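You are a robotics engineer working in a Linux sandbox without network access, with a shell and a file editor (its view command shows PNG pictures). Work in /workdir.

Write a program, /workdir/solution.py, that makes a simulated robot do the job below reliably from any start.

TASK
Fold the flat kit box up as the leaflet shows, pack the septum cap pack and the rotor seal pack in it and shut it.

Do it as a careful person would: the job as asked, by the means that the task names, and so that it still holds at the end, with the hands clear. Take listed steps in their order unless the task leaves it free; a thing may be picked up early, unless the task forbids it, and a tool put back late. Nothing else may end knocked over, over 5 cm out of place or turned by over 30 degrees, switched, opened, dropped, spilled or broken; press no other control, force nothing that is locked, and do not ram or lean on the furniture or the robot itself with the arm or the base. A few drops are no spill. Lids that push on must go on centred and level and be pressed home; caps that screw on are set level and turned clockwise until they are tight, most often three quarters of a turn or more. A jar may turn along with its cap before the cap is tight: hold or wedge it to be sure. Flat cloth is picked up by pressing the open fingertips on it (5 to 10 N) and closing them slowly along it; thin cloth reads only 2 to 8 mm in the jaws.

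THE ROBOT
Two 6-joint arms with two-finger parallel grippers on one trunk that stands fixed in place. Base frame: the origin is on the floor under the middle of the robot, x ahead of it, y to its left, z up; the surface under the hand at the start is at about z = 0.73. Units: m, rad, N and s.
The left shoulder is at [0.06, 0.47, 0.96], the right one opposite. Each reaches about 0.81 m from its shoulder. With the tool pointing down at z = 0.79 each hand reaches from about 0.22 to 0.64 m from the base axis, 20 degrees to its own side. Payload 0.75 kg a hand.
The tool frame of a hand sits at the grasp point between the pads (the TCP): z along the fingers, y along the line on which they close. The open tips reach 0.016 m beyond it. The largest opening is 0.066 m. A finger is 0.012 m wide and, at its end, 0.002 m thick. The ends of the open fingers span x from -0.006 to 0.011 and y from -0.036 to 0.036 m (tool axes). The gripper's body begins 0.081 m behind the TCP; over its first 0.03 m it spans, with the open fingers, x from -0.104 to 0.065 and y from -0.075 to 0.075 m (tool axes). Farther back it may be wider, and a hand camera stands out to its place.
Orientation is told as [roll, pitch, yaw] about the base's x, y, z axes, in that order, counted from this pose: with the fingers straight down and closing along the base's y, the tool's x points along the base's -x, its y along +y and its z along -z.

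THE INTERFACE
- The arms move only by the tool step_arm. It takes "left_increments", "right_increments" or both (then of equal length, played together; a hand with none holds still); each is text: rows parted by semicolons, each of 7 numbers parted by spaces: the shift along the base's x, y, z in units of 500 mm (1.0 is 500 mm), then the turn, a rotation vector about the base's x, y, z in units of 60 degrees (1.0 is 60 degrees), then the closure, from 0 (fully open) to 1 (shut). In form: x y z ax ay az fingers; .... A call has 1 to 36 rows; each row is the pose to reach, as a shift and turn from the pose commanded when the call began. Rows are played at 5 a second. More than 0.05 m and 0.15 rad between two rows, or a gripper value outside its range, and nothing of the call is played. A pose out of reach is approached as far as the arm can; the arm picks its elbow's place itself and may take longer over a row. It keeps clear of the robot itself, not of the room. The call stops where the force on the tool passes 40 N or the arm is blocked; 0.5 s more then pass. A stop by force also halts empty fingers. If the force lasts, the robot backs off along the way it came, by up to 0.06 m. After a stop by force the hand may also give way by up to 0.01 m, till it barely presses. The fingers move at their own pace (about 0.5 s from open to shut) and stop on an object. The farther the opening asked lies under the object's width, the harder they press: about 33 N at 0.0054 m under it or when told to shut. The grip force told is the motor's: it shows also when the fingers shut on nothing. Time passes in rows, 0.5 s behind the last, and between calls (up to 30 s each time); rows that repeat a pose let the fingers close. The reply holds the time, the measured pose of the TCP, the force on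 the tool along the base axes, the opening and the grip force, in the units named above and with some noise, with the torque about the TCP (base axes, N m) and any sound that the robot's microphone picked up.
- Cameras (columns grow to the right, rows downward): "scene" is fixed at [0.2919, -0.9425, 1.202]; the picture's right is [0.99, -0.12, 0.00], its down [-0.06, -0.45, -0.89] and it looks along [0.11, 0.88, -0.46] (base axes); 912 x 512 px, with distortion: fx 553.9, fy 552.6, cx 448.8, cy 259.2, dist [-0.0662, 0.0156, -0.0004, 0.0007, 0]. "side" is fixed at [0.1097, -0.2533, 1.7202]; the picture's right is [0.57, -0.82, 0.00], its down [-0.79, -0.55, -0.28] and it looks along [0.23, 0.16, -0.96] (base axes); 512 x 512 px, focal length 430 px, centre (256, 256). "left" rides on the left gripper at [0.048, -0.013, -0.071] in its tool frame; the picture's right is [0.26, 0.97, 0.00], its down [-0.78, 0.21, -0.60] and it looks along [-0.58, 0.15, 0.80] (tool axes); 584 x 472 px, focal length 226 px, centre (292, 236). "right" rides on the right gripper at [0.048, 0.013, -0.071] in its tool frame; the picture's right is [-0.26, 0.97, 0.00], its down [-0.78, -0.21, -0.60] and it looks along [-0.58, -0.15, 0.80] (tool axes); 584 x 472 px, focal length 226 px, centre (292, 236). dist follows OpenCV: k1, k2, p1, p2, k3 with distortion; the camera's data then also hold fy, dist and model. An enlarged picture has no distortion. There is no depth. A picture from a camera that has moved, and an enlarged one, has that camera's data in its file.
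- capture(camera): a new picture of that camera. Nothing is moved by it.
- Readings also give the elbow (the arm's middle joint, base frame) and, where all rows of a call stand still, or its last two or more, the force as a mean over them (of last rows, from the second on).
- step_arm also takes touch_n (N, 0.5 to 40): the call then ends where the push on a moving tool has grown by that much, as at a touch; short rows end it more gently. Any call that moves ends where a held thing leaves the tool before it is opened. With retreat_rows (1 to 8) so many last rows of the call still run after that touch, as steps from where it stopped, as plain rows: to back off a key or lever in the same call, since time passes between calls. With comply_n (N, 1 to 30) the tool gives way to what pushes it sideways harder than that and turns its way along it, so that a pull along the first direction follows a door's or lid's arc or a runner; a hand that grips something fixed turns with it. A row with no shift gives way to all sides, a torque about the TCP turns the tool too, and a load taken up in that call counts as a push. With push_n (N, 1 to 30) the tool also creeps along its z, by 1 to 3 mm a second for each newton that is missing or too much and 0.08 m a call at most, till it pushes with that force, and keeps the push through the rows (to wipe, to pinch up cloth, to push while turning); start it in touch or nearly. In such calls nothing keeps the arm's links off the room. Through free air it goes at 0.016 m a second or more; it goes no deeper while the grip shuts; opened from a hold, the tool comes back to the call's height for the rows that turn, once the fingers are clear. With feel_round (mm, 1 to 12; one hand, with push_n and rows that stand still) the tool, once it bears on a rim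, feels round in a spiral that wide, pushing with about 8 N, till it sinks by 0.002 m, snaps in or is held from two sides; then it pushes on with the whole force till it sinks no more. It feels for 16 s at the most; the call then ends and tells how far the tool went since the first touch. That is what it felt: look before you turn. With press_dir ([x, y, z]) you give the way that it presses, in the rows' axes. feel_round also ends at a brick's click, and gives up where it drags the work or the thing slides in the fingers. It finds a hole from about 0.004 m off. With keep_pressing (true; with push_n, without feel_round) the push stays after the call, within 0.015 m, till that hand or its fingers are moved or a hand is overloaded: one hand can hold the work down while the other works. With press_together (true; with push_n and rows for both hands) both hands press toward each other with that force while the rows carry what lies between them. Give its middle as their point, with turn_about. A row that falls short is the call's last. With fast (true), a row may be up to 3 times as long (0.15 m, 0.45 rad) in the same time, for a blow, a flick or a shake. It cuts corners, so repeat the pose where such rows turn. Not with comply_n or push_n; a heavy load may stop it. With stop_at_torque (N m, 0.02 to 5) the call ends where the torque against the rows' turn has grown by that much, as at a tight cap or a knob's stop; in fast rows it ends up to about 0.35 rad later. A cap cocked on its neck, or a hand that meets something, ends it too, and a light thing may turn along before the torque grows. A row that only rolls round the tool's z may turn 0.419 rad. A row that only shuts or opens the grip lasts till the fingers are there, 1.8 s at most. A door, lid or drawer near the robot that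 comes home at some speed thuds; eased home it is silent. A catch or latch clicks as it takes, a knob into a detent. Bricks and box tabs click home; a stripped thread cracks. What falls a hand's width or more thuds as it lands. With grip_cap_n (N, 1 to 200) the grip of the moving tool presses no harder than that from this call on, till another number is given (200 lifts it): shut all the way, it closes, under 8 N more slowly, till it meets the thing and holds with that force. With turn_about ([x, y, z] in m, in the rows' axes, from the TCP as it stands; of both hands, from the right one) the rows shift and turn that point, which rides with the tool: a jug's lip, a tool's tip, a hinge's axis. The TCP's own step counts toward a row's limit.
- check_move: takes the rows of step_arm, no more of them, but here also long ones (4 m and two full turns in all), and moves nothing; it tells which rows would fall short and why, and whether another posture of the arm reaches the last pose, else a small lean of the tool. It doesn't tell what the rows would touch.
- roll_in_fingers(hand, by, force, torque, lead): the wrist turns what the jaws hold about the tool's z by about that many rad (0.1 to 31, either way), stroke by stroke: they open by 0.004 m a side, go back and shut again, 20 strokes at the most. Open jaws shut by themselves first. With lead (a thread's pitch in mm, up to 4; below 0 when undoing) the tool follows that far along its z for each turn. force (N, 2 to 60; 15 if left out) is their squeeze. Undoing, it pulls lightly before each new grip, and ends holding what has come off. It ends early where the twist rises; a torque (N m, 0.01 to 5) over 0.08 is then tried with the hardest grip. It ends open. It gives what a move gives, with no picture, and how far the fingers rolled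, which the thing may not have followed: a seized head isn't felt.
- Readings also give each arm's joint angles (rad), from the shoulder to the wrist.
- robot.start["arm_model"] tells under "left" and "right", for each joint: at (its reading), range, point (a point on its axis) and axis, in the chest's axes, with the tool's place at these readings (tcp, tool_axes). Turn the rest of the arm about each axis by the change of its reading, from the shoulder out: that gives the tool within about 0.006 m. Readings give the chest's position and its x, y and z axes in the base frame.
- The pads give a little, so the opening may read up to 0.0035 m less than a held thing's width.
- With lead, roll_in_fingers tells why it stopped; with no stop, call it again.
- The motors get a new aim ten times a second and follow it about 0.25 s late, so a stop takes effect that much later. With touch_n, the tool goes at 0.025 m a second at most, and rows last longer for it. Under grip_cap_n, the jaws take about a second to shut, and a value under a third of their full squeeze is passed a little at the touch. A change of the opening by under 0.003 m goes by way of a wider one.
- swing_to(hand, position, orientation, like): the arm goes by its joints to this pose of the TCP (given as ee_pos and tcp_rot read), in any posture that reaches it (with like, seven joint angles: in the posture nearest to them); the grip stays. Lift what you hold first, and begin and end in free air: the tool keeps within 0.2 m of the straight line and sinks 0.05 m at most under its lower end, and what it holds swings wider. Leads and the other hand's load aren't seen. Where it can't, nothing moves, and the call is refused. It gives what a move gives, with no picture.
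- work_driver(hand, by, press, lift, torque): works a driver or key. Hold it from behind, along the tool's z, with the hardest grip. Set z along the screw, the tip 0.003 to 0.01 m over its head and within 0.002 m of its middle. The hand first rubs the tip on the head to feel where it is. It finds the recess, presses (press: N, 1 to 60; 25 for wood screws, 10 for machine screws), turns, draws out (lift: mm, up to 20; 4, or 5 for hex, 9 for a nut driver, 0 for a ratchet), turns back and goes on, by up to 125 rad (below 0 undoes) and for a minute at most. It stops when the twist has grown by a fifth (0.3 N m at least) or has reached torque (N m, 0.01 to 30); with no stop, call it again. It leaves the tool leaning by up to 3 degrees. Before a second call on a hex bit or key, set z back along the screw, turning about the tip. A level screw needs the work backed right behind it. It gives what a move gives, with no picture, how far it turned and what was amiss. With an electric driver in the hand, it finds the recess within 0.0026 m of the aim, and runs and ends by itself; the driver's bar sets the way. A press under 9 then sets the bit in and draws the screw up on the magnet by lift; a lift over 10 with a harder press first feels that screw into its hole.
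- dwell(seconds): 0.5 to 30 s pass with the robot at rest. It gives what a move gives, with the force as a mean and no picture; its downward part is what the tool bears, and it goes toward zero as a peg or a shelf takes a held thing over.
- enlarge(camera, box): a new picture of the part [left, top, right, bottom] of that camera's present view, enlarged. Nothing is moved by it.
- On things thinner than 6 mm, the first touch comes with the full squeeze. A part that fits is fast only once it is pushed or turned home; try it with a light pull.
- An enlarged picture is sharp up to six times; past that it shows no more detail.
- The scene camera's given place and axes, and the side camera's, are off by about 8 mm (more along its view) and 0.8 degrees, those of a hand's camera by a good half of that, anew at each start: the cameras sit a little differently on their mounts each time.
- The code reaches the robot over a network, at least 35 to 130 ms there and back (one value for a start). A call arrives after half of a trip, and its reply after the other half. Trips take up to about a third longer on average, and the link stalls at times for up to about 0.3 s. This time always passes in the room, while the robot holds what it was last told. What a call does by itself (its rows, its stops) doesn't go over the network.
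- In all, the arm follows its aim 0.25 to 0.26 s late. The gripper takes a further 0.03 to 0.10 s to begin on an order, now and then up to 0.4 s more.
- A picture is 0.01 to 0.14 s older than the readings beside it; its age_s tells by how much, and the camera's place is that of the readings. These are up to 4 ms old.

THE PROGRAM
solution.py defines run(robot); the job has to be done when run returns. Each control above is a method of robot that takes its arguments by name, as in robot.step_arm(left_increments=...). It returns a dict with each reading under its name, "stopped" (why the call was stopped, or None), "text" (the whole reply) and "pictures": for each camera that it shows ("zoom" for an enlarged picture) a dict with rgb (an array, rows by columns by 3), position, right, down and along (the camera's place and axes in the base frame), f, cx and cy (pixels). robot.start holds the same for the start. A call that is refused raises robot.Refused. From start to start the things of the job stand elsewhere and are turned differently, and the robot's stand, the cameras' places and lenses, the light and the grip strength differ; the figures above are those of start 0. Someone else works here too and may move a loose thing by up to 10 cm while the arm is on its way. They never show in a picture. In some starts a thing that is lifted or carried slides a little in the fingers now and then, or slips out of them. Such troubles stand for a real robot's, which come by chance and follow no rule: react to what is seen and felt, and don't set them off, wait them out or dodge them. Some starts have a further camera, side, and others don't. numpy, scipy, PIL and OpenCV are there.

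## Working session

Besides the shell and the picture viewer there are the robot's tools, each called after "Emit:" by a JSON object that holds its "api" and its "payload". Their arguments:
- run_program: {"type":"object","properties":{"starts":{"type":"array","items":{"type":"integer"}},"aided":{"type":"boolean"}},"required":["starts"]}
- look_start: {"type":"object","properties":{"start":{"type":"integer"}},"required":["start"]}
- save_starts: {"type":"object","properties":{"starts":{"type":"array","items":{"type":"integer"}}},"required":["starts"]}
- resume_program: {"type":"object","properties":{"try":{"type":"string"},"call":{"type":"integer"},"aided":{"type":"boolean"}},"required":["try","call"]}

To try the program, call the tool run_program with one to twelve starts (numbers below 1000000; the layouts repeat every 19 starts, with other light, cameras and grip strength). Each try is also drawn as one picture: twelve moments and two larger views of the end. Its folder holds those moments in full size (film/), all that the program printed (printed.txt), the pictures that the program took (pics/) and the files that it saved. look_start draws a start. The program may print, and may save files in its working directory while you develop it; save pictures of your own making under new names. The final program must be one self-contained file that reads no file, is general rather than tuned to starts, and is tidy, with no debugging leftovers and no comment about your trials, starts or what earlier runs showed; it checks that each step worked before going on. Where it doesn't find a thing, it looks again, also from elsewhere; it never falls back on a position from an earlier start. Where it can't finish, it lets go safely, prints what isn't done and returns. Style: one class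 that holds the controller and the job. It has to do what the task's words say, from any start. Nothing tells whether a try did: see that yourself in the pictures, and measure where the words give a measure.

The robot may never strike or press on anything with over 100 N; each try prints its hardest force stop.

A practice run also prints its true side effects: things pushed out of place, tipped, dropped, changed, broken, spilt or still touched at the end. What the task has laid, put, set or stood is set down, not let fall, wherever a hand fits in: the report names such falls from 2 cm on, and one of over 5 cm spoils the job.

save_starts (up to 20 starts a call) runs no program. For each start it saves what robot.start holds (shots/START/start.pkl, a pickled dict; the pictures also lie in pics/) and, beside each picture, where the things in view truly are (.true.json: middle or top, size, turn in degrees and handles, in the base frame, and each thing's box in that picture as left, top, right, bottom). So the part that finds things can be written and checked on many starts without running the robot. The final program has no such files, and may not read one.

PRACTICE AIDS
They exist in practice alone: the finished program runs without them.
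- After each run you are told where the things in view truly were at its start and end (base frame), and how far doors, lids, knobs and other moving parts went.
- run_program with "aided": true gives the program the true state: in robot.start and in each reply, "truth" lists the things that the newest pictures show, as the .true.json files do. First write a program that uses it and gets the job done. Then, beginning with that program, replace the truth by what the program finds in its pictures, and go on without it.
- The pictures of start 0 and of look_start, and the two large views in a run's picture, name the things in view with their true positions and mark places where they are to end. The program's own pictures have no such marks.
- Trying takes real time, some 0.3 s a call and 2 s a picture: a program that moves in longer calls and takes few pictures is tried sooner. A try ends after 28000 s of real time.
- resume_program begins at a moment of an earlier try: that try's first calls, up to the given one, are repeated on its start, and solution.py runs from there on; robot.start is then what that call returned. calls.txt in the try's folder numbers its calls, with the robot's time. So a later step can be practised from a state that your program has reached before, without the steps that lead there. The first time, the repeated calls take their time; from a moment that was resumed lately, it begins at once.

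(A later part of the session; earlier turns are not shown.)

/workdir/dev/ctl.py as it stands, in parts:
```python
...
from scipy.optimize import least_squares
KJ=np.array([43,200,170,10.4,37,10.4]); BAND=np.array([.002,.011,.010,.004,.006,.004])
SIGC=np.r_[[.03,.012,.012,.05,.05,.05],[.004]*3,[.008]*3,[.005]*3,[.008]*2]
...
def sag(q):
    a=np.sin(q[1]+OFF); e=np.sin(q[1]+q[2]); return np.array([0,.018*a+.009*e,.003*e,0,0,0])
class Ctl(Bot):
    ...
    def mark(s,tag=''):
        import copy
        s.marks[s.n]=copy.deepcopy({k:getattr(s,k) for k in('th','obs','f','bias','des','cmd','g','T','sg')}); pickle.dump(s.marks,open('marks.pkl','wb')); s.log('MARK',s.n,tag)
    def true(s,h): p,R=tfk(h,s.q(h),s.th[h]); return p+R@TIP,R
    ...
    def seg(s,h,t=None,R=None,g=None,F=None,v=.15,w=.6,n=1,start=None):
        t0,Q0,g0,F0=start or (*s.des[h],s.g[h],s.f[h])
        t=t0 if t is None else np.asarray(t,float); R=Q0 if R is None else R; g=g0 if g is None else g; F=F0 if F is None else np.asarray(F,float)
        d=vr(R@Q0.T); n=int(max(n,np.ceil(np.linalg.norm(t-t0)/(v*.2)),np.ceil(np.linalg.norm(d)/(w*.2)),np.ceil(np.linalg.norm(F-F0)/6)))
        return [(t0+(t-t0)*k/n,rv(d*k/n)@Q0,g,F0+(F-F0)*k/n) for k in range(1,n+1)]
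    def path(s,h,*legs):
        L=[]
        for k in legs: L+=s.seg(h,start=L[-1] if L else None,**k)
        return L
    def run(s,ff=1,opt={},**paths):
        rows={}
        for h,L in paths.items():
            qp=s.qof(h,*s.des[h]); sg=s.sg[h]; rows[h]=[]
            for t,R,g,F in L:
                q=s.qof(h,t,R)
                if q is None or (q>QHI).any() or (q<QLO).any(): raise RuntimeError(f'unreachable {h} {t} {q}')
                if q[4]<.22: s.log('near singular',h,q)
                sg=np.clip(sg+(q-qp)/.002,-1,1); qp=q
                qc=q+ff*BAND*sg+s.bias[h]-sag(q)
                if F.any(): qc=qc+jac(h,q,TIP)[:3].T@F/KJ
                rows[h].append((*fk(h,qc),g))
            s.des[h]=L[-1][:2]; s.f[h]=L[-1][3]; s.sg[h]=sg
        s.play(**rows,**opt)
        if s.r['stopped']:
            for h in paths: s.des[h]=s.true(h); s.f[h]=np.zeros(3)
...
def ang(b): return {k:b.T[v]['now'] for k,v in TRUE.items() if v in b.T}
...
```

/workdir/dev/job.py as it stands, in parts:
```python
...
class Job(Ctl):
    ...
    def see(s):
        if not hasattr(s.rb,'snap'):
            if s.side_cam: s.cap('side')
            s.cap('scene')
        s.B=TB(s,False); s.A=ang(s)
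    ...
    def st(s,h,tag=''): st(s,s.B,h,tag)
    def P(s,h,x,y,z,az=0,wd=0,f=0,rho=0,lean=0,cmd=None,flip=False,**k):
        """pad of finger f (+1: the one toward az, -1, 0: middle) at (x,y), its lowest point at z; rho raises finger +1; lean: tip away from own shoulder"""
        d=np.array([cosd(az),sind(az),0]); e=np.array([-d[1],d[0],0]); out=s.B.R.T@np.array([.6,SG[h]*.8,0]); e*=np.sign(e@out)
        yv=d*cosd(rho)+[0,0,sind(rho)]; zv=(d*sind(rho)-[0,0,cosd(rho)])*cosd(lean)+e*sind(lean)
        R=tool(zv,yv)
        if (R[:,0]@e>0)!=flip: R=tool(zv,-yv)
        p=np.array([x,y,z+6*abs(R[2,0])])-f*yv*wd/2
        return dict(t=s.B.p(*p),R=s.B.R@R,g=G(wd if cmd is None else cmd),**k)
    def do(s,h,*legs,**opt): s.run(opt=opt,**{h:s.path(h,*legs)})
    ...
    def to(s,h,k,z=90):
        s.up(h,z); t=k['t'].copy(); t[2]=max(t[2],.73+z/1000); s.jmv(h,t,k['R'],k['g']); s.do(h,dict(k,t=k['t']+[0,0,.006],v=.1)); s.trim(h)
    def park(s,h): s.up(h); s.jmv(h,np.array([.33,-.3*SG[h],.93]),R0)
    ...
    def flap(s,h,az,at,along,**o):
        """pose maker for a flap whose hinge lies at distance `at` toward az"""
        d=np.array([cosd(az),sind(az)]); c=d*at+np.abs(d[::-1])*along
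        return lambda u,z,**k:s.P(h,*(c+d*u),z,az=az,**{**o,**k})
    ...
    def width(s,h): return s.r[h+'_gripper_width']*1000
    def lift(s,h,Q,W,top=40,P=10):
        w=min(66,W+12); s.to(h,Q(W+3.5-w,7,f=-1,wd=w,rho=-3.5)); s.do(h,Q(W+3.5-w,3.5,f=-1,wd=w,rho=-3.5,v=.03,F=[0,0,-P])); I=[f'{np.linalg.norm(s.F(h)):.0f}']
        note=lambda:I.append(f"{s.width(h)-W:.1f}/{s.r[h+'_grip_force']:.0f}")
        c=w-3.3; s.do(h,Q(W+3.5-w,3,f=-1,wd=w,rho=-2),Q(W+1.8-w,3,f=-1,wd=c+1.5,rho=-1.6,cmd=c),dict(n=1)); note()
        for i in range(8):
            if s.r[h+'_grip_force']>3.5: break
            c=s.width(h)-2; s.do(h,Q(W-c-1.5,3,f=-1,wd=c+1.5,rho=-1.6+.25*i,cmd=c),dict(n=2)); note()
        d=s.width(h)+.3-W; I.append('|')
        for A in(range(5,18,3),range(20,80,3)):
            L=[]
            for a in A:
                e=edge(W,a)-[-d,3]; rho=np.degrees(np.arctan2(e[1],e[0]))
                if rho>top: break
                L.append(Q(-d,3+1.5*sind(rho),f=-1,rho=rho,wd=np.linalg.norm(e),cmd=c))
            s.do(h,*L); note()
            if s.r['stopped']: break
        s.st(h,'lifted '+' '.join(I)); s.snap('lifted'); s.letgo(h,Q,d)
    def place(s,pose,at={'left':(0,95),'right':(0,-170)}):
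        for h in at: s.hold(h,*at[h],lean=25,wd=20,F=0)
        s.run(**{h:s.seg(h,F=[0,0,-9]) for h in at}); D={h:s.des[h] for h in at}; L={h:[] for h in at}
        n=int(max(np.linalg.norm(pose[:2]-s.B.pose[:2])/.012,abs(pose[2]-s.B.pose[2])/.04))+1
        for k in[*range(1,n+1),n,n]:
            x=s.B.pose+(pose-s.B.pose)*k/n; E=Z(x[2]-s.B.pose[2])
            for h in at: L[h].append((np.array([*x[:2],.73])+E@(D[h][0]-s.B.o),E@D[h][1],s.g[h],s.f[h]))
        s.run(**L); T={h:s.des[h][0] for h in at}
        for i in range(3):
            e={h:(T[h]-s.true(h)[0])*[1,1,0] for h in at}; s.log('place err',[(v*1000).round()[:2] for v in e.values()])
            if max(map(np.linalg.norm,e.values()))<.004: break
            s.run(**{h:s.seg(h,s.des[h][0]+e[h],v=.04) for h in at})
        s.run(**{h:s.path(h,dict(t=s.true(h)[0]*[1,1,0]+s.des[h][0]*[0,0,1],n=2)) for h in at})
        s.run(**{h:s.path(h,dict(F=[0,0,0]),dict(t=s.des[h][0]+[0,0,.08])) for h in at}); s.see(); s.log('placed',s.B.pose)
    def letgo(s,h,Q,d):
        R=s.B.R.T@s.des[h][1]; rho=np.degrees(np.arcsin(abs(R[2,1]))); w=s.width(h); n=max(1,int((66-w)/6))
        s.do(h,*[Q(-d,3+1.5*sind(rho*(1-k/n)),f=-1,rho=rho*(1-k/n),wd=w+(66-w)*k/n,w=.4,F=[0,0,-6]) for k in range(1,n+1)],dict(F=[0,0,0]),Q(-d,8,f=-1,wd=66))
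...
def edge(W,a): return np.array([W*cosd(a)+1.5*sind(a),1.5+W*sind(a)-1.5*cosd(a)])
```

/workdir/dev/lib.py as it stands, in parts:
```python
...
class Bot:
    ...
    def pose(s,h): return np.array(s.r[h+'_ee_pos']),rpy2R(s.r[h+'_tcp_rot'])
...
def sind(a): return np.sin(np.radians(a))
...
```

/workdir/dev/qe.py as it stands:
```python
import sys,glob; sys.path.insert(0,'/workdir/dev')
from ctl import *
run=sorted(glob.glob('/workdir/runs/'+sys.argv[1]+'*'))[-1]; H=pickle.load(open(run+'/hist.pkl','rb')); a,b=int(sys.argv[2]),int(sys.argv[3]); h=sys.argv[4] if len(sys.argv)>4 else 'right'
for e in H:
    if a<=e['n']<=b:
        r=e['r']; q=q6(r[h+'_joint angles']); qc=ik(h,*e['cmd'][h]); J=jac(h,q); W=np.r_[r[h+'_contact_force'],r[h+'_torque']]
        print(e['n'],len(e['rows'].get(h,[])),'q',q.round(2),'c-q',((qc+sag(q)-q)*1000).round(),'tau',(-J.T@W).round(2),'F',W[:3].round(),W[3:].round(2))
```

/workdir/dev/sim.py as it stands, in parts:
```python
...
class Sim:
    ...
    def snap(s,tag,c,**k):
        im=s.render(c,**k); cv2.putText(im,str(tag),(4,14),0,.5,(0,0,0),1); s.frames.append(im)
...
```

```bash
cd /workdir; cut -c1-200 $(ls -d runs/* | tail -1)/log.txt | grep -v "press\|singular" | sed 's/ r e .* dR/ dR/'
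```

```text
side+ 0.1
61 lifted 24 11.3/7 | 10.6/5 6.6/0 dR [ 2.3  2.1 -3.1] F [ 8  8 12] w 54.4 0 side+=3 [-1  0] 
side+ 3.2
71 lifted 22 8.1/0 7.6/3 7.5/7 | 6.8/5 3.7/0 dR [ 2.5  2.  -2.5] F [ 8  8 13] w 51.5 0 side+=10 [-1  0] 
side+ 9.5
side- 0.2
82 lifted 25 8.1/0 6.0/0 5.3/4 5.3/4 | 3.3/0 1.2/0 dR [-1.8 -2.5  2.3] F [-14  -9  22] w 49.0 0  [0 1] 
side- 0.4
98 lifted 29 7.4/0 6.4/2 6.4/3 6.2/2 6.2/3 6.2/3 6.2/2 6.2/3 6.2/2 | 4.0/0 1.9/0 dR [-1.7 -2.9  2.5] F [-14 -10  25] w 49.7 0  [1 2] 
side- 1.2
107 lifted 21 8.4/0 8.3/6 | 5.3/0 3.2/0 dR [-2.6 -2.4  2.5] F [-14 -11  21] w 51.0 0  [-1  1] 
wing+ 0.3
115 lifted 21 10.3/4 | 8.3/0 7.0/0 dR [ 0.9  1.3 -1.6] F [-2 -2 25] w 46.3 0  [0 0] 
wing+ 0.3
128 lifted 21 8.9/0 6.2/0 3.7/0 1.3/0 0.2/2 0.5/8 | -2.8/0 -3.9/0 dR [ 1.3  0.9 -1.4] F [ 0  0 21] w 35.4 0  [0 0] 
wing+ 0.4
137 lifted 21 9.0/0 8.8/7 | 5.8/0 4.4/0 dR [ 1.1  1.3 -1.5] F [ 5  0 18] w 43.7 0  [0 0] 
wing- 0.4
147 lifted 29 7.4/0 5.3/2 5.2/4 | 2.2/0 0.6/0 dR [-1.6 -1.4  1.4] F [-14  -7  24] w 39.9 0  [2 2] 
wing- 0.5
156 lifted 34 7.8/0 6.5/4 | 3.9/0 1.9/0 dR [-1.2 -1.1  1.7] F [-14  -5  25] w 41.2 0  [0 1] 
wing- 1.3
166 lifted 32 7.8/0 6.8/3 6.8/5 | 2.7/0 0.4/0 dR [-1.3 -1.   1.3] F [-18  -9  31] w 39.7 0  [2 1] 
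flap 0.5
176 lifted 21 8.0/0 7.1/2 6.5/5 | 4.5/0 2.2/0 dR [ 2.6  0.9 -3. ] F [ -7 -10  21] w 40.8 0  [ 0 -1] 
flap 1.4
185 lifted 20 7.7/0 7.6/5 | 4.7/0 3.0/0 dR [ 2.5  0.5 -2.6] F [ -8 -10  22] w 41.6 0  [1 0] 
flap 0.4
194 lifted 25 8.0/0 7.2/5 | 4.5/0 2.2/0 dR [ 1.9  1.1 -2. ] F [-11 -14  27] w 40.8 0 flap=2 [0 1] 
MARK 197 
```

```bash
cd /workdir; python - <<'E'
s=open('dev/ctl.py').read()
s=s.replace("KJ=np.array([43,200,170,10.4,37,10.4])","KJ=np.array([43,250,215,10.4,37,10.4])")
s=s.replace("F=F0 if F is None else np.asarray(F,float)","F0=np.r_[F0,0,0,0][:6]; F=F0 if F is None else np.r_[F,0.,0,0][:6]")
s=s.replace("jac(h,q,TIP)[:3].T@F/KJ","jac(h,q,TIP)[:len(F)].T@F/KJ")
s=s.replace("qc=q+ff*BAND*sg","qc=q+ff*(BAND+[0,.012*(np.sin(q[1]+OFF)-.55),0,0,0,0])*sg")
open('dev/ctl.py','w').write(s)
s=open('dev/job.py').read()
s=s.replace("cmd=None,flip=False,**k):","cmd=None,flip=False,push=None,pull=0,**k):")
s=s.replace("        return dict(t=s.B.p(*p)","""        if push is not None: F=s.B.R@(d*pull-[0,0,push]); k['F']=np.r_[F,np.cross(s.B.R@yv*f*wd/2000,F)]
        return dict(t=s.B.p(*p)""")
a=s.index("    def lift(s"); b=s.index("    def place(s")
s=s[:a]+'''    def lift(s,h,Q,W,top=40,P=13,drag=.4):
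        w=min(66,W+21); s.to(h,Q(W+3-w,7,f=-1,wd=w,rho=-3.5)); s.do(h,Q(W+3-w,3.5,f=-1,wd=w,rho=-3.5,v=.03,F=[0,0,-P])); I=[f'{np.linalg.norm(s.F(h)):.0f}']
        note=lambda:I.append(f"{s.width(h)-W:.1f}/{s.r[h+'_grip_force']:.0f}")
        for i in range(4):
            c=w-6-3.25*i; s.do(h,Q(W-c-3,3,f=-1,wd=c+3,rho=-2.6+.6*i,cmd=c),dict(n=1)); note()
            if s.r[h+'_grip_force']>5.5: break
        d=s.width(h)+.3-W; I.append('|')
        for A in(range(5,18,3),range(20,80,3)):
            L=[]
            for a in A:
                e=edge(W,a)-[-d,3]; rho=np.degrees(np.arctan2(e[1],e[0]))
                if rho>top: break
                if np.linalg.norm(e)-.3-c<0: c-=3.25
                L.append(Q(-d-drag*(a-2),3+1.5*sind(rho),f=-1,rho=rho,wd=np.linalg.norm(e),cmd=c,push=P,pull=-.3*P*(drag>0))); D=d+drag*(a-2)
            s.do(h,*L); note()
            if s.r['stopped']: break
        s.st(h,'lifted '+' '.join(I)); s.snap('lifted'); s.letgo(h,Q,D)
'''+s[b:]
open('dev/job.py','w').write(s)
E
cat > solution.py <<'E'
import sys; sys.path.insert(0,'/workdir/dev')
from job import *
def run(robot):
    s=Job(robot,('030_start4',54)); h='right'
    for name,az,at,along,W in(('side+',0,81.5,-20,47.8),('side-',180,81.5,-20,47.8),('wing+',0,76.7,-200,39.3),('wing-',180,76.7,-200,39.3),('flap',-90,252.4,0,38.6)):
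        for i in range(3):
            s.see(); Q=s.flap(h,az,at,along); s.log(name,s.A[name],s.B.pose.round(3))
            if s.A[name]>7 or i==2: break
            s.lift(h,Q,W)
    s.park(h); s.see(); s.mark()
E
python dev/dry.py 4 030_start4 54
```

```text
dry ok: calls 128 time 182
```

Emit:
{"api": "resume_program", "payload": {"try": "030_start4", "call": 54, "aided": true}}

```text
start 4: the program crashed; ended at 139 s after 23 calls; force stops 0; side effects: none; picture: runs/037_start4/film.png
truly, at the start (base frame, m): flat kit box middle [0.373, -0.091, 0.731], turned -164.0 degrees; septum cap pack middle [0.349, 0.176, 0.742], turned -64.0 degrees; flat kit box inside top [0.374, -0.093, 0.733], turned -164.0 degrees; rotor seal pack middle [0.469, 0.15, 0.741], turned 113.0 degrees; flat kit box right side middle [0.272, -0.121, 0.731], turned to -0.0 degrees (shut 90.0, open 0.0); flat kit box front wall middle [0.346, 0.001, 0.731], turned to -0.0 degrees (shut 90.0, open 0.0); flat kit box back wall middle [0.4, -0.183, 0.731], turned to -0.0 degrees (shut 90.0, open 0.0); flat kit box right front ear middle [0.245, -0.027, 0.731], turned to -0.0 degrees (shut 90.0, open 0.0); flat kit box right back ear middle [0.298, -0.212, 0.731], turned to 0.0 degrees (shut 90.0, open 0.0); flat kit box wall top middle [0.339, 0.027, 0.731], turned to -0.0 degrees (shut 90.0, open 0.0); flat kit box left side middle [0.475, -0.062, 0.731], turned to -0.0 degrees (shut 90.0, open 0.0); flat kit box inner wall middle [0.331, 0.053, 0.731], turned to 0.0 degrees (shut 90.0, open 0.0); flat kit box left front ear middle [0.447, 0.032, 0.731], turned to -0.0 degrees (shut 90.0, open 0.0); flat kit box left back ear middle [0.501, -0.153, 0.731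], turned to 0.0 degrees (shut 90.0, open 0.0); flat kit box lid middle [0.425, -0.27, 0.731], turned to 0.0 degrees (shut 90.0, open 0.0); flat kit box right lid wing middle [0.335, -0.3, 0.731], turned to 0.0 degrees (shut 90.0, open 0.0)
truly, at the end (base frame, m): flat kit box middle [0.342, -0.063, 0.732], turned 178.0 degrees; septum cap pack middle [0.349, 0.176, 0.742], turned -64.0 degrees; flat kit box inside top [0.342, -0.065, 0.733], turned 178.0 degrees; rotor seal pack middle [0.469, 0.15, 0.741], turned 113.0 degrees; flat kit box right side middle [0.236, -0.059, 0.732], turned to 0.3 degrees (shut 90.0, open 0.0); flat kit box right back ear middle [0.233, -0.154, 0.732], turned to 0.1 degrees (shut 90.0, open 0.0); flat kit box right front ear middle [0.24, 0.038, 0.732], turned to 0.4 degrees (shut 90.0, open 0.0); flat kit box back wall middle [0.338, -0.159, 0.732], turned to -0.0 degrees (shut 90.0, open 0.0); flat kit box front wall middle [0.346, 0.033, 0.732], turned to 0.3 degrees (shut 90.0, open 0.0); flat kit box right lid wing middle [0.24, -0.248, 0.732], turned to 0.2 degrees (shut 90.0, open 0.0); flat kit box wall top middle [0.347, 0.06, 0.732], turned to 0.6 degrees (shut 90.0, open 0.0); flat kit box lid middle [0.335, -0.249, 0.732], turned to 0.0 degrees (shut 90.0, open 0.0); flat kit box inner wall middle [0.348, 0.087, 0.732], turned to 0.0 degrees (shut 90.0, open 0.0); flat kit box left side middle [0.448, -0.067, 0.732], turned to 0.2 degrees (shut 90.0, open 0.0); flat kit box left back ear middle [0.444, -0.162, 0.732], turned to 0.2 degrees (shut 90.0, open 0.0); flat kit box left front ear middle [0.451, 0.03, 0.732], turned to 0.1 degrees (shut 90.0, open 0.0)
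truly, parts that move: flat kit box right side turns from 90 (shut) to 0 (open) degrees: -0 at the start, -0 to 0.3 on the way, 0.3 at the end; flat kit box front wall turns from 90 (shut) to 0 (open) degrees: -0 at the start, -0 to 0.4 on the way, 0.3 at the end; flat kit box back wall turns from 90 (shut) to 0 (open) degrees: -0 at the start, -0 to 0.1 on the way, -0 at the end; flat kit box right front ear turns from 90 (shut) to 0 (open) degrees: -0 at the start, -0 to 0.4 on the way, 0.4 at the end; flat kit box right back ear turns from 90 (shut) to 0 (open) degrees: 0 at the start, 0 to 0.1 on the way, 0.1 at the end; flat kit box wall top turns from 90 (shut) to 0 (open) degrees: -0 at the start, -0 to 1 on the way, 0.6 at the end; flat kit box left side turns from 90 (shut) to 0 (open) degrees: -0 at the start, -0.2 to 1.5 on the way, 0.2 at the end; flat kit box inner wall turns from 90 (shut) to 0 (open) degrees: 0 at the start, 0 to 0 on the way, 0 at the end
Traceback (most recent call last):
  File "solution.py", line 9, in run
    s.lift(h,Q,W)
    ~~~~~~^^^^^^^
  File "/workdir/dev/job.py", line 52, in lift
    w=min(66,W+21); s.to(h,Q(W+3-w,7,f=-1,wd=w,rho=-3.5)); s.do(h,Q(W+3-w,3.5,f=-1,wd=w,rho=-3.5,v=.03,F=[0,0,-P])); I=[f'{np.linalg.norm(s.F(h)):.0f}']
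                    ~~~~^^^^^^^^^^^^^^^^^^^^^^^^^^^^^^^^^
  File "/workdir/dev/job.py", line 37, in to
    s.up(h,z); t=k['t'].copy(); t[2]=max(t[2],.73+z/1000); s.jmv(h,t,k['R'],k['g']); s.do(h,dict(k,t=k['t']+[0,0,.006],v=.1)); s.trim(h)
                                                                                     ~~~~^^^^^^^^^^^^^^^^^^^^^^^^^^^^^^^^^^^^
  File "/workdir/dev/job.py", line 33, in do
    def do(s,h,*legs,**opt): s.run(opt=opt,**{h:s.path(h,*legs)})
                             ~~~~~^^^^^^^^^^^^^^^^^^^^^^^^^^^^^^^
  File "/workdir/dev/ctl.py", line 51, in run
    s.play(**rows,**opt)
    ~~~~~~^^^^^^^^^^^^^^
  File "/workdir/dev/lib.py", line 56, in play
    if s.strict and (tx or s.r['stopped']) and 'held thing' not in tx: s.log('ABORT',s.n,s.r['stopped']); raise Abort
                                                                                                          ^^^^^^^^^^^
lib.Abort
```

```bash
cd /workdir; cut -c1-200 $(ls -d runs/* | tail -1)/log.txt | grep -v "press\|singular" | sed 's/ r e / /'
```

```text
side+ 0.1 [ 0.393 -0.078  0.039]
63 lifted 27 11.9/0 10.0/3 8.7/8 | 5.3/0 0.0/0 [-10   2  -3] dR [ 3.3  3.2 -4.3] F [11  6  9] w 47.8 0  [-27   9] 
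side+ 0.2 [ 0.367 -0.07   0.004]
73 lifted 24 11.9/0 11.0/5 8.1/6 | 4.7/0 0.2/0 [-14   0  -4] dR [ 3.2  3.9 -3.3] F [10  5 10] w 48.0 0  [-29   6] 
side+ 0.2 [ 0.342 -0.063 -0.037]
side- 0.3 [ 0.342 -0.063 -0.037]
  TEXT 77 right hand out of reach, approached as far as the arm can: row 4 (row 4: the arm would meet the robot's body; short by 0.013 m and 0.0 rad)
ABORT 77 None
```

```bash
cd /workdir; python dev/qe.py 037 57 64 | cut -c1-150; cat > dev/id3.py <<'E'
import sys,glob; sys.path.insert(0,'/workdir/dev')
from ctl import *
X=[];Yv=[];Qs=[]
for f in sorted(glob.glob('/workdir/runs/03[0-7]_start4/hist.pkl')):
    for e in pickle.load(open(f,'rb')):
        h='right'; r=e['r']; q=q6(r[h+'_joint angles']); qc=ik(h,*e['cmd'][h])
        if qc is None or r['stopped'] or 'out of' in r['text']: continue
        X.append(qc+sag(q)-q); Yv.append(np.r_[r[h+'_contact_force'],r[h+'_torque']]); Qs.append(q)
X=np.array(X);Yv=np.array(Yv);J=np.array([jac('right',q) for q in Qs]); print(len(X))
print('c-q std',(X.std(0)*1000).round(1),'max',(np.abs(X).max(0)*1000).round())
def m_full(k): return np.array([-np.linalg.solve(j@j.T+1e-6*np.eye(6),j@(k*x)) for j,x in zip(J,X)])
def m_damp(k,l): return np.array([-np.linalg.solve(j@j.T+np.diag([l[0]**2]*3+[l[1]**2]*3),j@(k*x)) for j,x in zip(J,X)])
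w=np.array([1,1,1,20,20,20])
for name,f,x0 in(('full',lambda p:m_full(p),KJ),('damp',lambda p:m_damp(p[:6],p[6:]),np.r_[KJ,.05,1])):
    o=least_squares(lambda p:((f(p)-Yv)*w).ravel(),x0,loss='soft_l1'); print(name,o.x.round(2),(f(o.x)-Yv).std(0).round(2),Yv.std(0).round(2))
E
python dev/id3.py
```

```text
57 4 q [ 0.7   1.12  0.71  0.04  1.36 -0.95] c-q [ 0. 23. -7.  4.  1. -2.] tau [-0.19  2.45  1.76 -0.15  0.46 -0.03] F [3. 3. 3.] [-0.2   0.27 -0.02]
58 3 q [ 0.7   1.15  0.7   0.04  1.36 -0.95] c-q [ -3.  53.  -4.   5. -11. -11.] tau [-0.22 10.08  2.25  0.04 -3.03 -0.16] F [-12. -10.  23.] [-0.01 -
59 2 q [ 0.7   1.13  0.74  0.04  1.32 -0.95] c-q [ 3. 17. 12. -1. -3.  2.] tau [ 0.18  8.28  7.89 -0.35  3.9  -0.  ] F [17. 14.  7.] [-0.13  0.59  0. 
60 2 q [ 0.7   1.13  0.74  0.04  1.32 -0.95] c-q [  3.  14.  17.  -6. -13.   3.] tau [ 0.18  6.89  5.42 -0.37  1.99  0.02] F [10.  8.  8.] [0.   0.55 
61 2 q [ 0.7   1.11  0.77  0.03  1.3  -0.95] c-q [ 2. 22.  1. -6. -2.  4.] tau [ 0.09  8.3   7.28 -0.23  3.11  0.03] F [15. 12.  8.] [-0.27  0.6   0.0
62 5 q [ 0.76  0.93  1.13 -0.09  0.98 -0.81] c-q [ 36.  16.  23.  -1. -14.  23.] tau [1.49 7.46 7.1  0.62 2.63 0.06] F [13.  8.  9.] [-0.29  0.52  0.0
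63 11 q [ 0.94  0.77  1.6  -1.    0.61  0.2 ] c-q [29. 29. 20.  9. -0. 13.] tau [ 1.6   7.48  7.2   1.64  1.07 -0.07] F [11.  6.  9.] [0.23 0.16 0.08]
64 11 q [ 0.72  1.03  0.9   0.02  1.22 -0.92] c-q [ -1. -17.  -6.   4.   0.   2.] tau [ 0.25 -0.42  3.05  0.18  3.02  0.05] F [13. 10. -6.] [-0.24  0.
361
c-q std [ 7.6 19.9 11.9  6.3  8.  10. ] max [36. 60. 45. 35. 34. 47.]
full [20.72  7.43 10.07  3.05  5.1   3.48] [ 8.26  7.17 10.34  0.26  0.37  0.09] [ 8.86  7.53 10.72  0.24  0.43  0.1 ]
damp [113.89 225.44 317.61  91.54 190.84  62.11  -0.08   2.04] [5.89 5.2  3.3  0.21 0.35 0.08] [ 8.86  7.53 10.72  0.24  0.43  0.1 ]
```

```bash
cd /workdir; sed -i 's/KJ=np.array(\[43,250,215,10.4,37,10.4\])/KJ=np.array([43,265,227,78,37,10.4])/' dev/ctl.py; sed -i 's/P=13,drag=.4/P=13,drag=0/' dev/job.py
python dev/dry.py 4 030_start4 54
```

```text
dry ok: calls 128 time 182
```

Emit:
{"api": "resume_program", "payload": {"try": "030_start4", "call": 54, "aided": true}}

```text
start 4: the program ran to its end; ended at 270 s after 102 calls; force stops 0; side effects: none; picture: runs/038_start4/film.png
truly, at the start (base frame, m): flat kit box middle [0.373, -0.091, 0.731], turned -164.0 degrees; septum cap pack middle [0.349, 0.176, 0.742], turned -64.0 degrees; flat kit box inside top [0.374, -0.093, 0.733], turned -164.0 degrees; rotor seal pack middle [0.469, 0.15, 0.741], turned 113.0 degrees; flat kit box right side middle [0.272, -0.121, 0.731], turned to -0.0 degrees (shut 90.0, open 0.0); flat kit box front wall middle [0.346, 0.001, 0.731], turned to -0.0 degrees (shut 90.0, open 0.0); flat kit box back wall middle [0.4, -0.183, 0.731], turned to -0.0 degrees (shut 90.0, open 0.0); flat kit box right front ear middle [0.245, -0.027, 0.731], turned to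 -0.0 degrees (shut 90.0, open 0.0); flat kit box right back ear middle [0.298, -0.212, 0.731], turned to 0.0 degrees (shut 90.0, open 0.0); flat kit box wall top middle [0.339, 0.027, 0.731], turned to -0.0 degrees (shut 90.0, open 0.0); flat kit box left side middle [0.475, -0.062, 0.731], turned to -0.0 degrees (shut 90.0, open 0.0); flat kit box inner wall middle [0.331, 0.053, 0.731], turned to 0.0 degrees (shut 90.0, open 0.0); flat kit box left front ear middle [0.447, 0.032, 0.731], turned to -0.0 degrees (shut 90.0, open 0.0); flat kit box left back ear middle [0.501, -0.153, 0.731], turned to 0.0 degrees (shut 90.0, open 0.0); flat kit box lid middle [0.425, -0.27, 0.731], turned to 0.0 degrees (shut 90.0, open 0.0); flat kit box right lid wing middle [0.335, -0.3, 0.731], turned to 0.0 degrees (shut 90.0, open 0.0)
truly, at the end (base frame, m): flat kit box middle [0.411, -0.061, 0.732], turned 180.0 degrees; septum cap pack middle [0.349, 0.176, 0.742], turned -64.0 degrees; flat kit box inside top [0.411, -0.063, 0.733], turned 180.0 degrees; rotor seal pack middle [0.471, 0.159, 0.741], turned 116.0 degrees; flat kit box right lid wing middle [0.315, -0.25, 0.732], turned to 0.5 degrees (shut 90.0, open 0.0); flat kit box lid flap middle [0.41, -0.333, 0.732], turned to 0.2 degrees (shut 90.0, open 0.0); flat kit box lid middle [0.41, -0.247, 0.731], turned to 0.0 degrees (shut 90.0, open 0.0); flat kit box right back ear middle [0.306, -0.156, 0.738], turned to 0.1 degrees (shut 90.0, open 0.0); flat kit box back wall middle [0.411, -0.157, 0.732], turned to -0.0 degrees (shut 90.0, open 0.0); flat kit box left lid wing middle [0.505, -0.251, 0.732], turned to 0.7 degrees (shut 90.0, open 0.0); flat kit box inner wall middle [0.412, 0.089, 0.732], turned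 to -0.0 degrees (shut 90.0, open 0.0); flat kit box left back ear middle [0.516, -0.157, 0.732], turned to 0.2 degrees (shut 90.0, open 0.0); flat kit box right side middle [0.306, -0.061, 0.738], turned to 16.4 degrees (shut 90.0, open 0.0); flat kit box wall top middle [0.411, 0.062, 0.732], turned to 0.4 degrees (shut 90.0, open 0.0); flat kit box right front ear middle [0.307, 0.037, 0.739], turned to 0.4 degrees (shut 90.0, open 0.0); flat kit box front wall middle [0.411, 0.035, 0.732], turned to -0.1 degrees (shut 90.0, open 0.0)
truly, parts that move: flat kit box right side turns from 90 (shut) to 0 (open) degrees: -0 at the start, -0 to 18.1 on the way, 16.4 at the end; flat kit box front wall turns from 90 (shut) to 0 (open) degrees: -0 at the start, -0.1 to 0.6 on the way, -0.1 at the end; flat kit box back wall turns from 90 (shut) to 0 (open) degrees: -0 at the start, -0.1 to 0.2 on the way, -0 at the end; flat kit box right front ear turns from 90 (shut) to 0 (open) degrees: -0 at the start, -0 to 0.5 on the way, 0.4 at the end; flat kit box right back ear turns from 90 (shut) to 0 (open) degrees: 0 at the start, 0 to 0.1 on the way, 0.1 at the end; flat kit box wall top turns from 90 (shut) to 0 (open) degrees: -0 at the start, -0 to 1 on the way, 0.4 at the end; flat kit box left side turns from 90 (shut) to 0 (open) degrees: -0 at the start, -0.1 to 1.7 on the way, 0.3 at the end; flat kit box inner wall turns from 90 (shut) to 0 (open) degrees: 0 at the start, 0 to 0 on the way, -0 at the end
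```

```bash
cd /workdir; cut -c1-200 $(ls -d runs/* | tail -1)/log.txt | grep -v "press\|singular" | sed 's/ r e / /'
```

```text
side+ 0.1 [ 0.393 -0.078  0.039]
63 lifted 32 12.0/0 10.7/5 8.1/7 | 5.5/0 1.7/0 [-3  0 -2] dR [-0.1  0.7 -0.7] F [3 6 7] w 49.5 0  [-1  0] 
side+ 0.1 [ 0.391 -0.077  0.039]
74 lifted 34 11.6/0 10.3/4 7.5/5 5.0/7 | 2.3/0 1.6/0 [-3  0 -2] dR [0.2 0.7 0.1] F [1 3 8] w 49.4 0  [-2 -1] 
side+ 0.1 [ 0.39  -0.076  0.039]
side- 0.1 [ 0.39  -0.076  0.039]
84 lifted 27 11.4/0 9.0/0 8.7/8 | 8.1/6 4.1/0 [ 2  0 -1] dR [-0.7 -0.3 -1.1] F [-12 -12  23] w 51.9 0 side-=2 [1 1] 
side- 2.1 [ 0.393 -0.075  0.034]
94 lifted 28 11.4/0 9.4/2 9.2/12 | 8.5/9 -0.2/0 [ 4  2 -3] dR [-0.1 -1.  -0.9] F [-10 -11  20] w 47.6 0 side-=16 [2 4] 
side- 16.4 [ 0.396 -0.072  0.02 ]
wing+ 0.3 [ 0.396 -0.072  0.02 ]
104 lifted 29 14.9/0 13.4/5 10.5/6 | 8.6/0 3.5/0 [-1  1 -3] dR [ 0.1  0.8 -0.1] F [-6 -5 26] w 42.8 0  [1 1] 
wing+ 1.1 [ 0.397 -0.07   0.019]
113 lifted 22 13.9/0 13.9/6 | 11.5/0 6.8/0 [-5  0 -3] dR [0.6 1.2 0.3] F [-2 -2 20] w 46.1 0  [-1  0] 
wing+ 0.3 [ 0.395 -0.07   0.01 ]
wing- 0.3 [ 0.395 -0.07   0.01 ]
123 lifted 25 13.5/0 11.9/0 11.9/8 | 8.1/0 4.4/0 [ 1  0 -2] dR [-0.2 -0.5  0.1] F [-12  -7  24] w 43.7 0  [3 1] 
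wing- 0.5 [ 0.402 -0.07  -0.001]
133 lifted 23 14.0/0 12.7/3 12.4/12 | 8.5/1 7.0/0 [ 0 -1 -1] dR [-0.9 -0.4 -0.9] F [-7 -5 21] w 46.3 0  [2 2] 
wing- 0.5 [ 0.406 -0.068 -0.008]
flap 0.5 [ 0.406 -0.068 -0.008]
143 lifted 22 14.4/0 13.6/5 11.4/9 | 8.1/0 3.9/0 [ 0  0 -2] dR [0.8 0.5 0.6] F [-12  -9  16] w 42.5 0  [2 0] 
flap 0.2 [ 0.409 -0.064 -0.007]
153 lifted 27 14.6/0 12.0/2 11.9/9 | 8.1/0 6.2/0 [-1  0 -2] dR [0.4 0.7 0.6] F [-12  -7  25] w 44.8 0  [0 0] 
flap 0.2 [ 0.411 -0.061 -0.003]
MARK 156 
```

```bash
cd /workdir; python - <<'E'
s=open('dev/job.py').read()
s=s.replace("for A in(range(5,18,3),range(20,80,3)):","for A in(range(2,8),range(8,14),range(14,20),range(20,28,2),range(28,80,3)):")
s=s.replace("s.do(h,*L); note()\n            if s.r['stopped']: break","s.do(h,*L); note(); I[-1]+='/%.0f'%s.B.inv(s.true(h)[0]-s.des[h][0]+s.B.o)[:2].dot(s.B.inv(Q(1,0)['t']-Q(0,0)['t']+s.B.o)[:2])\n            if s.r['stopped']: break")
s=s.replace("if np.linalg.norm(e)-.3-c<0: c-=3.25","if np.linalg.norm(e)-.3-c<0 and a>27: c-=3.25")
open('dev/job.py','w').write(s)
E
python dev/dry.py 4 030_start4 54
```

```text
dry ok: calls 158 time 229
```

Emit:
{"api": "resume_program", "payload": {"try": "030_start4", "call": 54, "aided": true}}

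```text
start 4: the program ran to its end; ended at 317 s after 132 calls; force stops 0; side effects: none; picture: runs/039_start4/film.png
truly, at the start (base frame, m): flat kit box middle [0.373, -0.091, 0.731], turned -164.0 degrees; septum cap pack middle [0.349, 0.176, 0.742], turned -64.0 degrees; flat kit box inside top [0.374, -0.093, 0.733], turned -164.0 degrees; rotor seal pack middle [0.469, 0.15, 0.741], turned 113.0 degrees; flat kit box right side middle [0.272, -0.121, 0.731], turned to -0.0 degrees (shut 90.0, open 0.0); flat kit box front wall middle [0.346, 0.001, 0.731], turned to -0.0 degrees (shut 90.0, open 0.0); flat kit box back wall middle [0.4, -0.183, 0.731], turned to -0.0 degrees (shut 90.0, open 0.0); flat kit box right front ear middle [0.245, -0.027, 0.731], turned to -0.0 degrees (shut 90.0, open 0.0); flat kit box right back ear middle [0.298, -0.212, 0.731], turned to 0.0 degrees (shut 90.0, open 0.0); flat kit box wall top middle [0.339, 0.027, 0.731], turned to -0.0 degrees (shut 90.0, open 0.0); flat kit box left side middle [0.475, -0.062, 0.731], turned to -0.0 degrees (shut 90.0, open 0.0); flat kit box inner wall middle [0.331, 0.053, 0.731], turned to 0.0 degrees (shut 90.0, open 0.0); flat kit box left front ear middle [0.447, 0.032, 0.731], turned to -0.0 degrees (shut 90.0, open 0.0); flat kit box left back ear middle [0.501, -0.153, 0.731], turned to 0.0 degrees (shut 90.0, open 0.0); flat kit box lid middle [0.425, -0.27, 0.731], turned to 0.0 degrees (shut 90.0, open 0.0); flat kit box right lid wing middle [0.335, -0.3, 0.731], turned to 0.0 degrees (shut 90.0, open 0.0)
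truly, at the end (base frame, m): flat kit box middle [0.41, -0.068, 0.732], turned -180.0 degrees; septum cap pack middle [0.349, 0.176, 0.742], turned -64.0 degrees; flat kit box inside top [0.41, -0.069, 0.733], turned -180.0 degrees; rotor seal pack middle [0.469, 0.154, 0.741], turned 113.0 degrees; flat kit box right lid wing middle [0.317, -0.257, 0.732], turned to 0.6 degrees (shut 90.0, open 0.0); flat kit box lid flap middle [0.412, -0.34, 0.734], turned to 6.4 degrees (shut 90.0, open 0.0); flat kit box lid middle [0.412, -0.254, 0.731], turned to 0.0 degrees (shut 90.0, open 0.0); flat kit box right back ear middle [0.305, -0.163, 0.732], turned to 0.2 degrees (shut 90.0, open 0.0); flat kit box back wall middle [0.411, -0.163, 0.732], turned to -0.0 degrees (shut 90.0, open 0.0); flat kit box left lid wing middle [0.507, -0.256, 0.732], turned to 0.8 degrees (shut 90.0, open 0.0); flat kit box left back ear middle [0.516, -0.162, 0.732], turned to 0.2 degrees (shut 90.0, open 0.0); flat kit box inner wall middle [0.409, 0.083, 0.732], turned to -0.0 degrees (shut 90.0, open 0.0); flat kit box right side middle [0.305, -0.068, 0.732], turned to 0.3 degrees (shut 90.0, open 0.0); flat kit box wall top middle [0.409, 0.056, 0.732], turned to 0.6 degrees (shut 90.0, open 0.0); flat kit box right front ear middle [0.304, 0.029, 0.732], turned to 0.3 degrees (shut 90.0, open 0.0); flat kit box front wall middle [0.41, 0.028, 0.732], turned to -0.0 degrees (shut 90.0, open 0.0)
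truly, parts that move: flat kit box right side turns from 90 (shut) to 0 (open) degrees: -0 at the start, -0 to 6.1 on the way, 0.3 at the end; flat kit box front wall turns from 90 (shut) to 0 (open) degrees: -0 at the start, -0 to 0.4 on the way, -0 at the end; flat kit box back wall turns from 90 (shut) to 0 (open) degrees: -0 at the start, -0.1 to 0.2 on the way, -0 at the end; flat kit box right front ear turns from 90 (shut) to 0 (open) degrees: -0 at the start, -0 to 0.4 on the way, 0.3 at the end; flat kit box right back ear turns from 90 (shut) to 0 (open) degrees: 0 at the start, 0 to 0.2 on the way, 0.2 at the end; flat kit box wall top turns from 90 (shut) to 0 (open) degrees: -0 at the start, -0 to 1 on the way, 0.6 at the end; flat kit box left side turns from 90 (shut) to 0 (open) degrees: -0 at the start, -0.1 to 12.4 on the way, 0.3 at the end; flat kit box inner wall turns from 90 (shut) to 0 (open) degrees: 0 at the start, 0 to 0 on the way, -0 at the end
```

```bash
cd /workdir; cut -c1-200 $(ls -d runs/* | tail -1)/log.txt | grep -v "press\|singular" | sed 's/ r e .* F / /'
```

```text
side+ 0.1 [ 0.393 -0.078  0.039]
65 lifted 32 11.8/0 11.0/7 | 10.7/6/-1 10.7/5/-1 8.6/0/-1 8.4/0/-1 4.9/0/-2 [3 5 8] w 52.7 0  [0 0] 
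side+ 0.2 [ 0.392 -0.078  0.04 ]
77 lifted 22 12.4/0 11.7/7 | 11.5/6/-1 11.0/5/-1 9.0/0/-2 8.8/0/-2 4.4/0/-2 [3 6 7] w 52.2 0  [0 0] 
side+ 0.2 [ 0.391 -0.078  0.037]
side- 0.1 [ 0.391 -0.078  0.037]
90 lifted 27 11.4/0 8.5/0 7.9/8 | 8.3/8/-2 5.5/0/-4 5.0/0/-4 4.5/0/-4 4.7/0/-3 [ -8 -11  22] w 52.5 0  [2 2] 
side- 0.3 [ 0.394 -0.077  0.033]
103 lifted 25 11.3/0 8.9/0 8.3/7 | 8.4/7/-1 5.9/0/-2 5.8/0/-2 5.1/0/-2 0.2/0/-4 [-11 -13  18] w 48.0 0  [1 2] 
side- 0.4 [ 0.396 -0.075  0.033]
wing+ 0.3 [ 0.396 -0.075  0.033]
117 lifted 20 15.4/0 13.1/5 9.8/5 7.8/4 | 7.7/5/-6 5.9/0/-6 5.6/0/-7 5.0/0/-7 1.4/0/-7 [-3 -3 17] w 40.7 0  [-3  1] 
wing+ 0.7 [ 0.392 -0.073  0.019]
131 lifted 33 14.5/0 11.2/0 8.2/0 4.7/0 | 5.3/1/-4 5.0/0/-3 4.5/0/-4 4.5/0/-4 1.3/0/-3 [-3 -1 17] w 40.6 0  [ 2 -1] 
wing+ 0.3 [ 0.394 -0.075  0.013]
wing- 0.3 [ 0.394 -0.075  0.013]
144 lifted 20 14.0/0 13.7/6 10.8/8 | 10.5/7/2 8.1/0/-0 7.8/0/1 7.2/0/0 3.1/0/-2 [-14  -6  15] w 42.4 0  [2 1] 
wing- 0.4 [ 0.399 -0.074  0.007]
157 lifted 23 13.3/0 12.2/0 11.9/8 | 11.9/8/0 8.2/0/-1 7.9/0/-1 7.9/0/-1 5.8/0/-1 [-16  -8  23] w 45.1 0  [1 0] 
wing- 0.6 [ 0.405 -0.074 -0.001]
flap 0.4 [ 0.405 -0.074 -0.001]
171 lifted 28 14.4/0 11.2/0 9.1/2 8.9/12 | 7.8/8/-0 4.5/0/-2 4.0/0/-2 3.8/0/-1 2.2/0/-1 [-14  -9  23] w 40.8 0  [0 1] 
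flap 0.6 [ 0.407 -0.069  0.006]
183 lifted 23 15.5/1 15.4/8 | 15.0/7/2 14.5/7/3 14.0/6/2 13.5/4/2 7.3/0/1 [-12  -9  16] w 45.9 0 flap=6 [ 2 -1] 
flap 6.4 [ 0.411 -0.067  0.006]
MARK 186 
```

```bash
cd /workdir; python - <<'E'
s=open('dev/job.py').read()
a=s.index("    def lift(s"); b=s.index("    def place(s")
s=s[:a]+'''    def lift(s,h,Q,W,top=40,P=16,lead=2):
        w=min(66,W+21); s.to(h,Q(W+3-w,7,f=-1,wd=w,rho=-3.5)); s.do(h,Q(W+3-w,3.5,f=-1,wd=w,rho=-3.5,v=.03,F=[0,0,-8])); I=[f'{np.linalg.norm(s.F(h)):.0f}']
        out=(Q(1,0)['t']-Q(0,0)['t'])*1e6; e=lambda:(s.true(h)[0]-s.des[h][0])@out
        note=lambda:I.append(f"{s.width(h)-W:.1f}/{s.r[h+'_grip_force']:.0f}/{e():.0f}")
        for i in range(4):
            c=w-6-3.25*i; s.do(h,Q(W-c-3,3,f=-1,wd=c+3,rho=-2.4+.5*i,cmd=c,F=[0,0,-P]),dict(n=1)); note()
            if s.r[h+'_grip_force']>9: break
        d=s.width(h)+.3-W; I.append('|'); u=(s.true(h)[0]-Q(0,0)['t'])@out-s.width(h)/2-lead
        for A in(range(3,8),range(8,14,2),range(14,20,2),range(20,28,2),range(28,80,3)):
            L=[]
            for a in A:
                v=edge(W,a)-[-d,3]; rho=np.degrees(np.arctan2(v[1],v[0]))
                if rho>top: break
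                if np.linalg.norm(v)-.3-c<1 and a>27: c-=3.25
                L.append(Q(u,3+1.5*sind(rho),f=-1,rho=rho,wd=np.linalg.norm(v),cmd=c,push=P))
            s.do(h,*L); note(); s.cap('side'); I[-1]+='=%.0f'%ang(s)[s.name]
            if s.r['stopped'] or s.r[h+'_grip_force']<.5 and s.width(h)<W+d-2.5 and a<28: break
        s.st(h,'lifted '+' '.join(I)); s.snap('lifted'); s.letgo(h,Q,-u)
'''+s[b:]
open('dev/job.py','w').write(s)
E
cat > solution.py <<'E'
import sys; sys.path.insert(0,'/workdir/dev')
from job import *
def run(robot):
    s=Job(robot,('030_start4',54)); h='right'; s.strict=False
    for name,az,at,along,W in(('side+',0,81.5,-20,47.8),('side-',180,81.5,-20,47.8),('wing+',0,76.7,-200,39.3),('wing-',180,76.7,-200,39.3),('flap',-90,252.4,0,38.6)):
        s.name=name
        for i in range(3):
            s.see(); Q=s.flap(h,az,at,along); s.log(name,s.A[name],s.B.pose.round(3))
            if s.A[name]>7 or i==2: break
            s.lift(h,Q,W)
    s.park(h); s.see(); s.mark()
E
python dev/dry.py 4 030_start4 54
```

```text
dry ok: calls 208 time 220
```

Emit:
{"api": "resume_program", "payload": {"try": "030_start4", "call": 54, "aided": true}}

```text
start 4: the program ran to its end; ended at 269 s after 156 calls; force stops 1, the hardest at 40 N; side effects: none; picture: runs/040_start4/film.png
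truly, at the start (base frame, m): flat kit box middle [0.373, -0.091, 0.731], turned -164.0 degrees; septum cap pack middle [0.349, 0.176, 0.742], turned -64.0 degrees; flat kit box inside top [0.374, -0.093, 0.733], turned -164.0 degrees; rotor seal pack middle [0.469, 0.15, 0.741], turned 113.0 degrees; flat kit box right side middle [0.272, -0.121, 0.731], turned to -0.0 degrees (shut 90.0, open 0.0); flat kit box front wall middle [0.346, 0.001, 0.731], turned to -0.0 degrees (shut 90.0, open 0.0); flat kit box back wall middle [0.4, -0.183, 0.731], turned to -0.0 degrees (shut 90.0, open 0.0); flat kit box right front ear middle [0.245, -0.027, 0.731], turned to -0.0 degrees (shut 90.0, open 0.0); flat kit box right back ear middle [0.298, -0.212, 0.731], turned to 0.0 degrees (shut 90.0, open 0.0); flat kit box wall top middle [0.339, 0.027, 0.731], turned to -0.0 degrees (shut 90.0, open 0.0); flat kit box left side middle [0.475, -0.062, 0.731], turned to -0.0 degrees (shut 90.0, open 0.0); flat kit box inner wall middle [0.331, 0.053, 0.731], turned to 0.0 degrees (shut 90.0, open 0.0); flat kit box left front ear middle [0.447, 0.032, 0.731], turned to -0.0 degrees (shut 90.0, open 0.0); flat kit box left back ear middle [0.501, -0.153, 0.731], turned to 0.0 degrees (shut 90.0, open 0.0); flat kit box lid middle [0.425, -0.27, 0.731], turned to 0.0 degrees (shut 90.0, open 0.0); flat kit box right lid wing middle [0.335, -0.3, 0.731], turned to 0.0 degrees (shut 90.0, open 0.0)
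truly, at the end (base frame, m): flat kit box middle [0.386, -0.063, 0.732], turned 178.0 degrees; septum cap pack middle [0.349, 0.176, 0.742], turned -64.0 degrees; flat kit box inside top [0.386, -0.064, 0.733], turned 178.0 degrees; rotor seal pack middle [0.469, 0.152, 0.741], turned 113.0 degrees; flat kit box lid flap middle [0.374, -0.333, 0.74], turned to 24.7 degrees (shut 90.0, open 0.0); flat kit box lid middle [0.378, -0.249, 0.732], turned to 0.0 degrees (shut 90.0, open 0.0); flat kit box right lid wing middle [0.282, -0.248, 0.732], turned to 1.2 degrees (shut 90.0, open 0.0); flat kit box left lid wing middle [0.472, -0.256, 0.734], turned to 8.3 degrees (shut 90.0, open 0.0); flat kit box right back ear middle [0.278, -0.153, 0.74], turned to 0.1 degrees (shut 90.0, open 0.0); flat kit box back wall middle [0.382, -0.158, 0.732], turned to -0.0 degrees (shut 90.0, open 0.0); flat kit box left back ear middle [0.485, -0.162, 0.74], turned to -0.0 degrees (shut 90.0, open 0.0); flat kit box inner wall middle [0.392, 0.087, 0.732], turned to -0.1 degrees (shut 90.0, open 0.0); flat kit box right side middle [0.282, -0.058, 0.74], turned to 20.6 degrees (shut 90.0, open 0.0); flat kit box wall top middle [0.391, 0.06, 0.732], turned to 0.5 degrees (shut 90.0, open 0.0); flat kit box right front ear middle [0.286, 0.039, 0.74], turned to 0.3 degrees (shut 90.0, open 0.0); flat kit box left side middle [0.49, -0.067, 0.74], turned to 20.2 degrees (shut 90.0, open 0.0)
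truly, parts that move: flat kit box right side turns from 90 (shut) to 0 (open) degrees: -0 at the start, -0 to 49.4 on the way, 20.6 at the end; flat kit box front wall turns from 90 (shut) to 0 (open) degrees: -0 at the start, -0 to 0.8 on the way, 0.4 at the end; flat kit box back wall turns from 90 (shut) to 0 (open) degrees: -0 at the start, -0.1 to 0.3 on the way, -0 at the end; flat kit box right front ear turns from 90 (shut) to 0 (open) degrees: -0 at the start, -0 to 0.4 on the way, 0.3 at the end; flat kit box right back ear turns from 90 (shut) to 0 (open) degrees: 0 at the start, 0 to 0.1 on the way, 0.1 at the end; flat kit box wall top turns from 90 (shut) to 0 (open) degrees: -0 at the start, -0 to 1 on the way, 0.5 at the end; flat kit box left side turns from 90 (shut) to 0 (open) degrees: -0 at the start, -0 to 50.4 on the way, 20.2 at the end; flat kit box inner wall turns from 90 (shut) to 0 (open) degrees: 0 at the start, -0.1 to 0 on the way, -0.1 at the end
```

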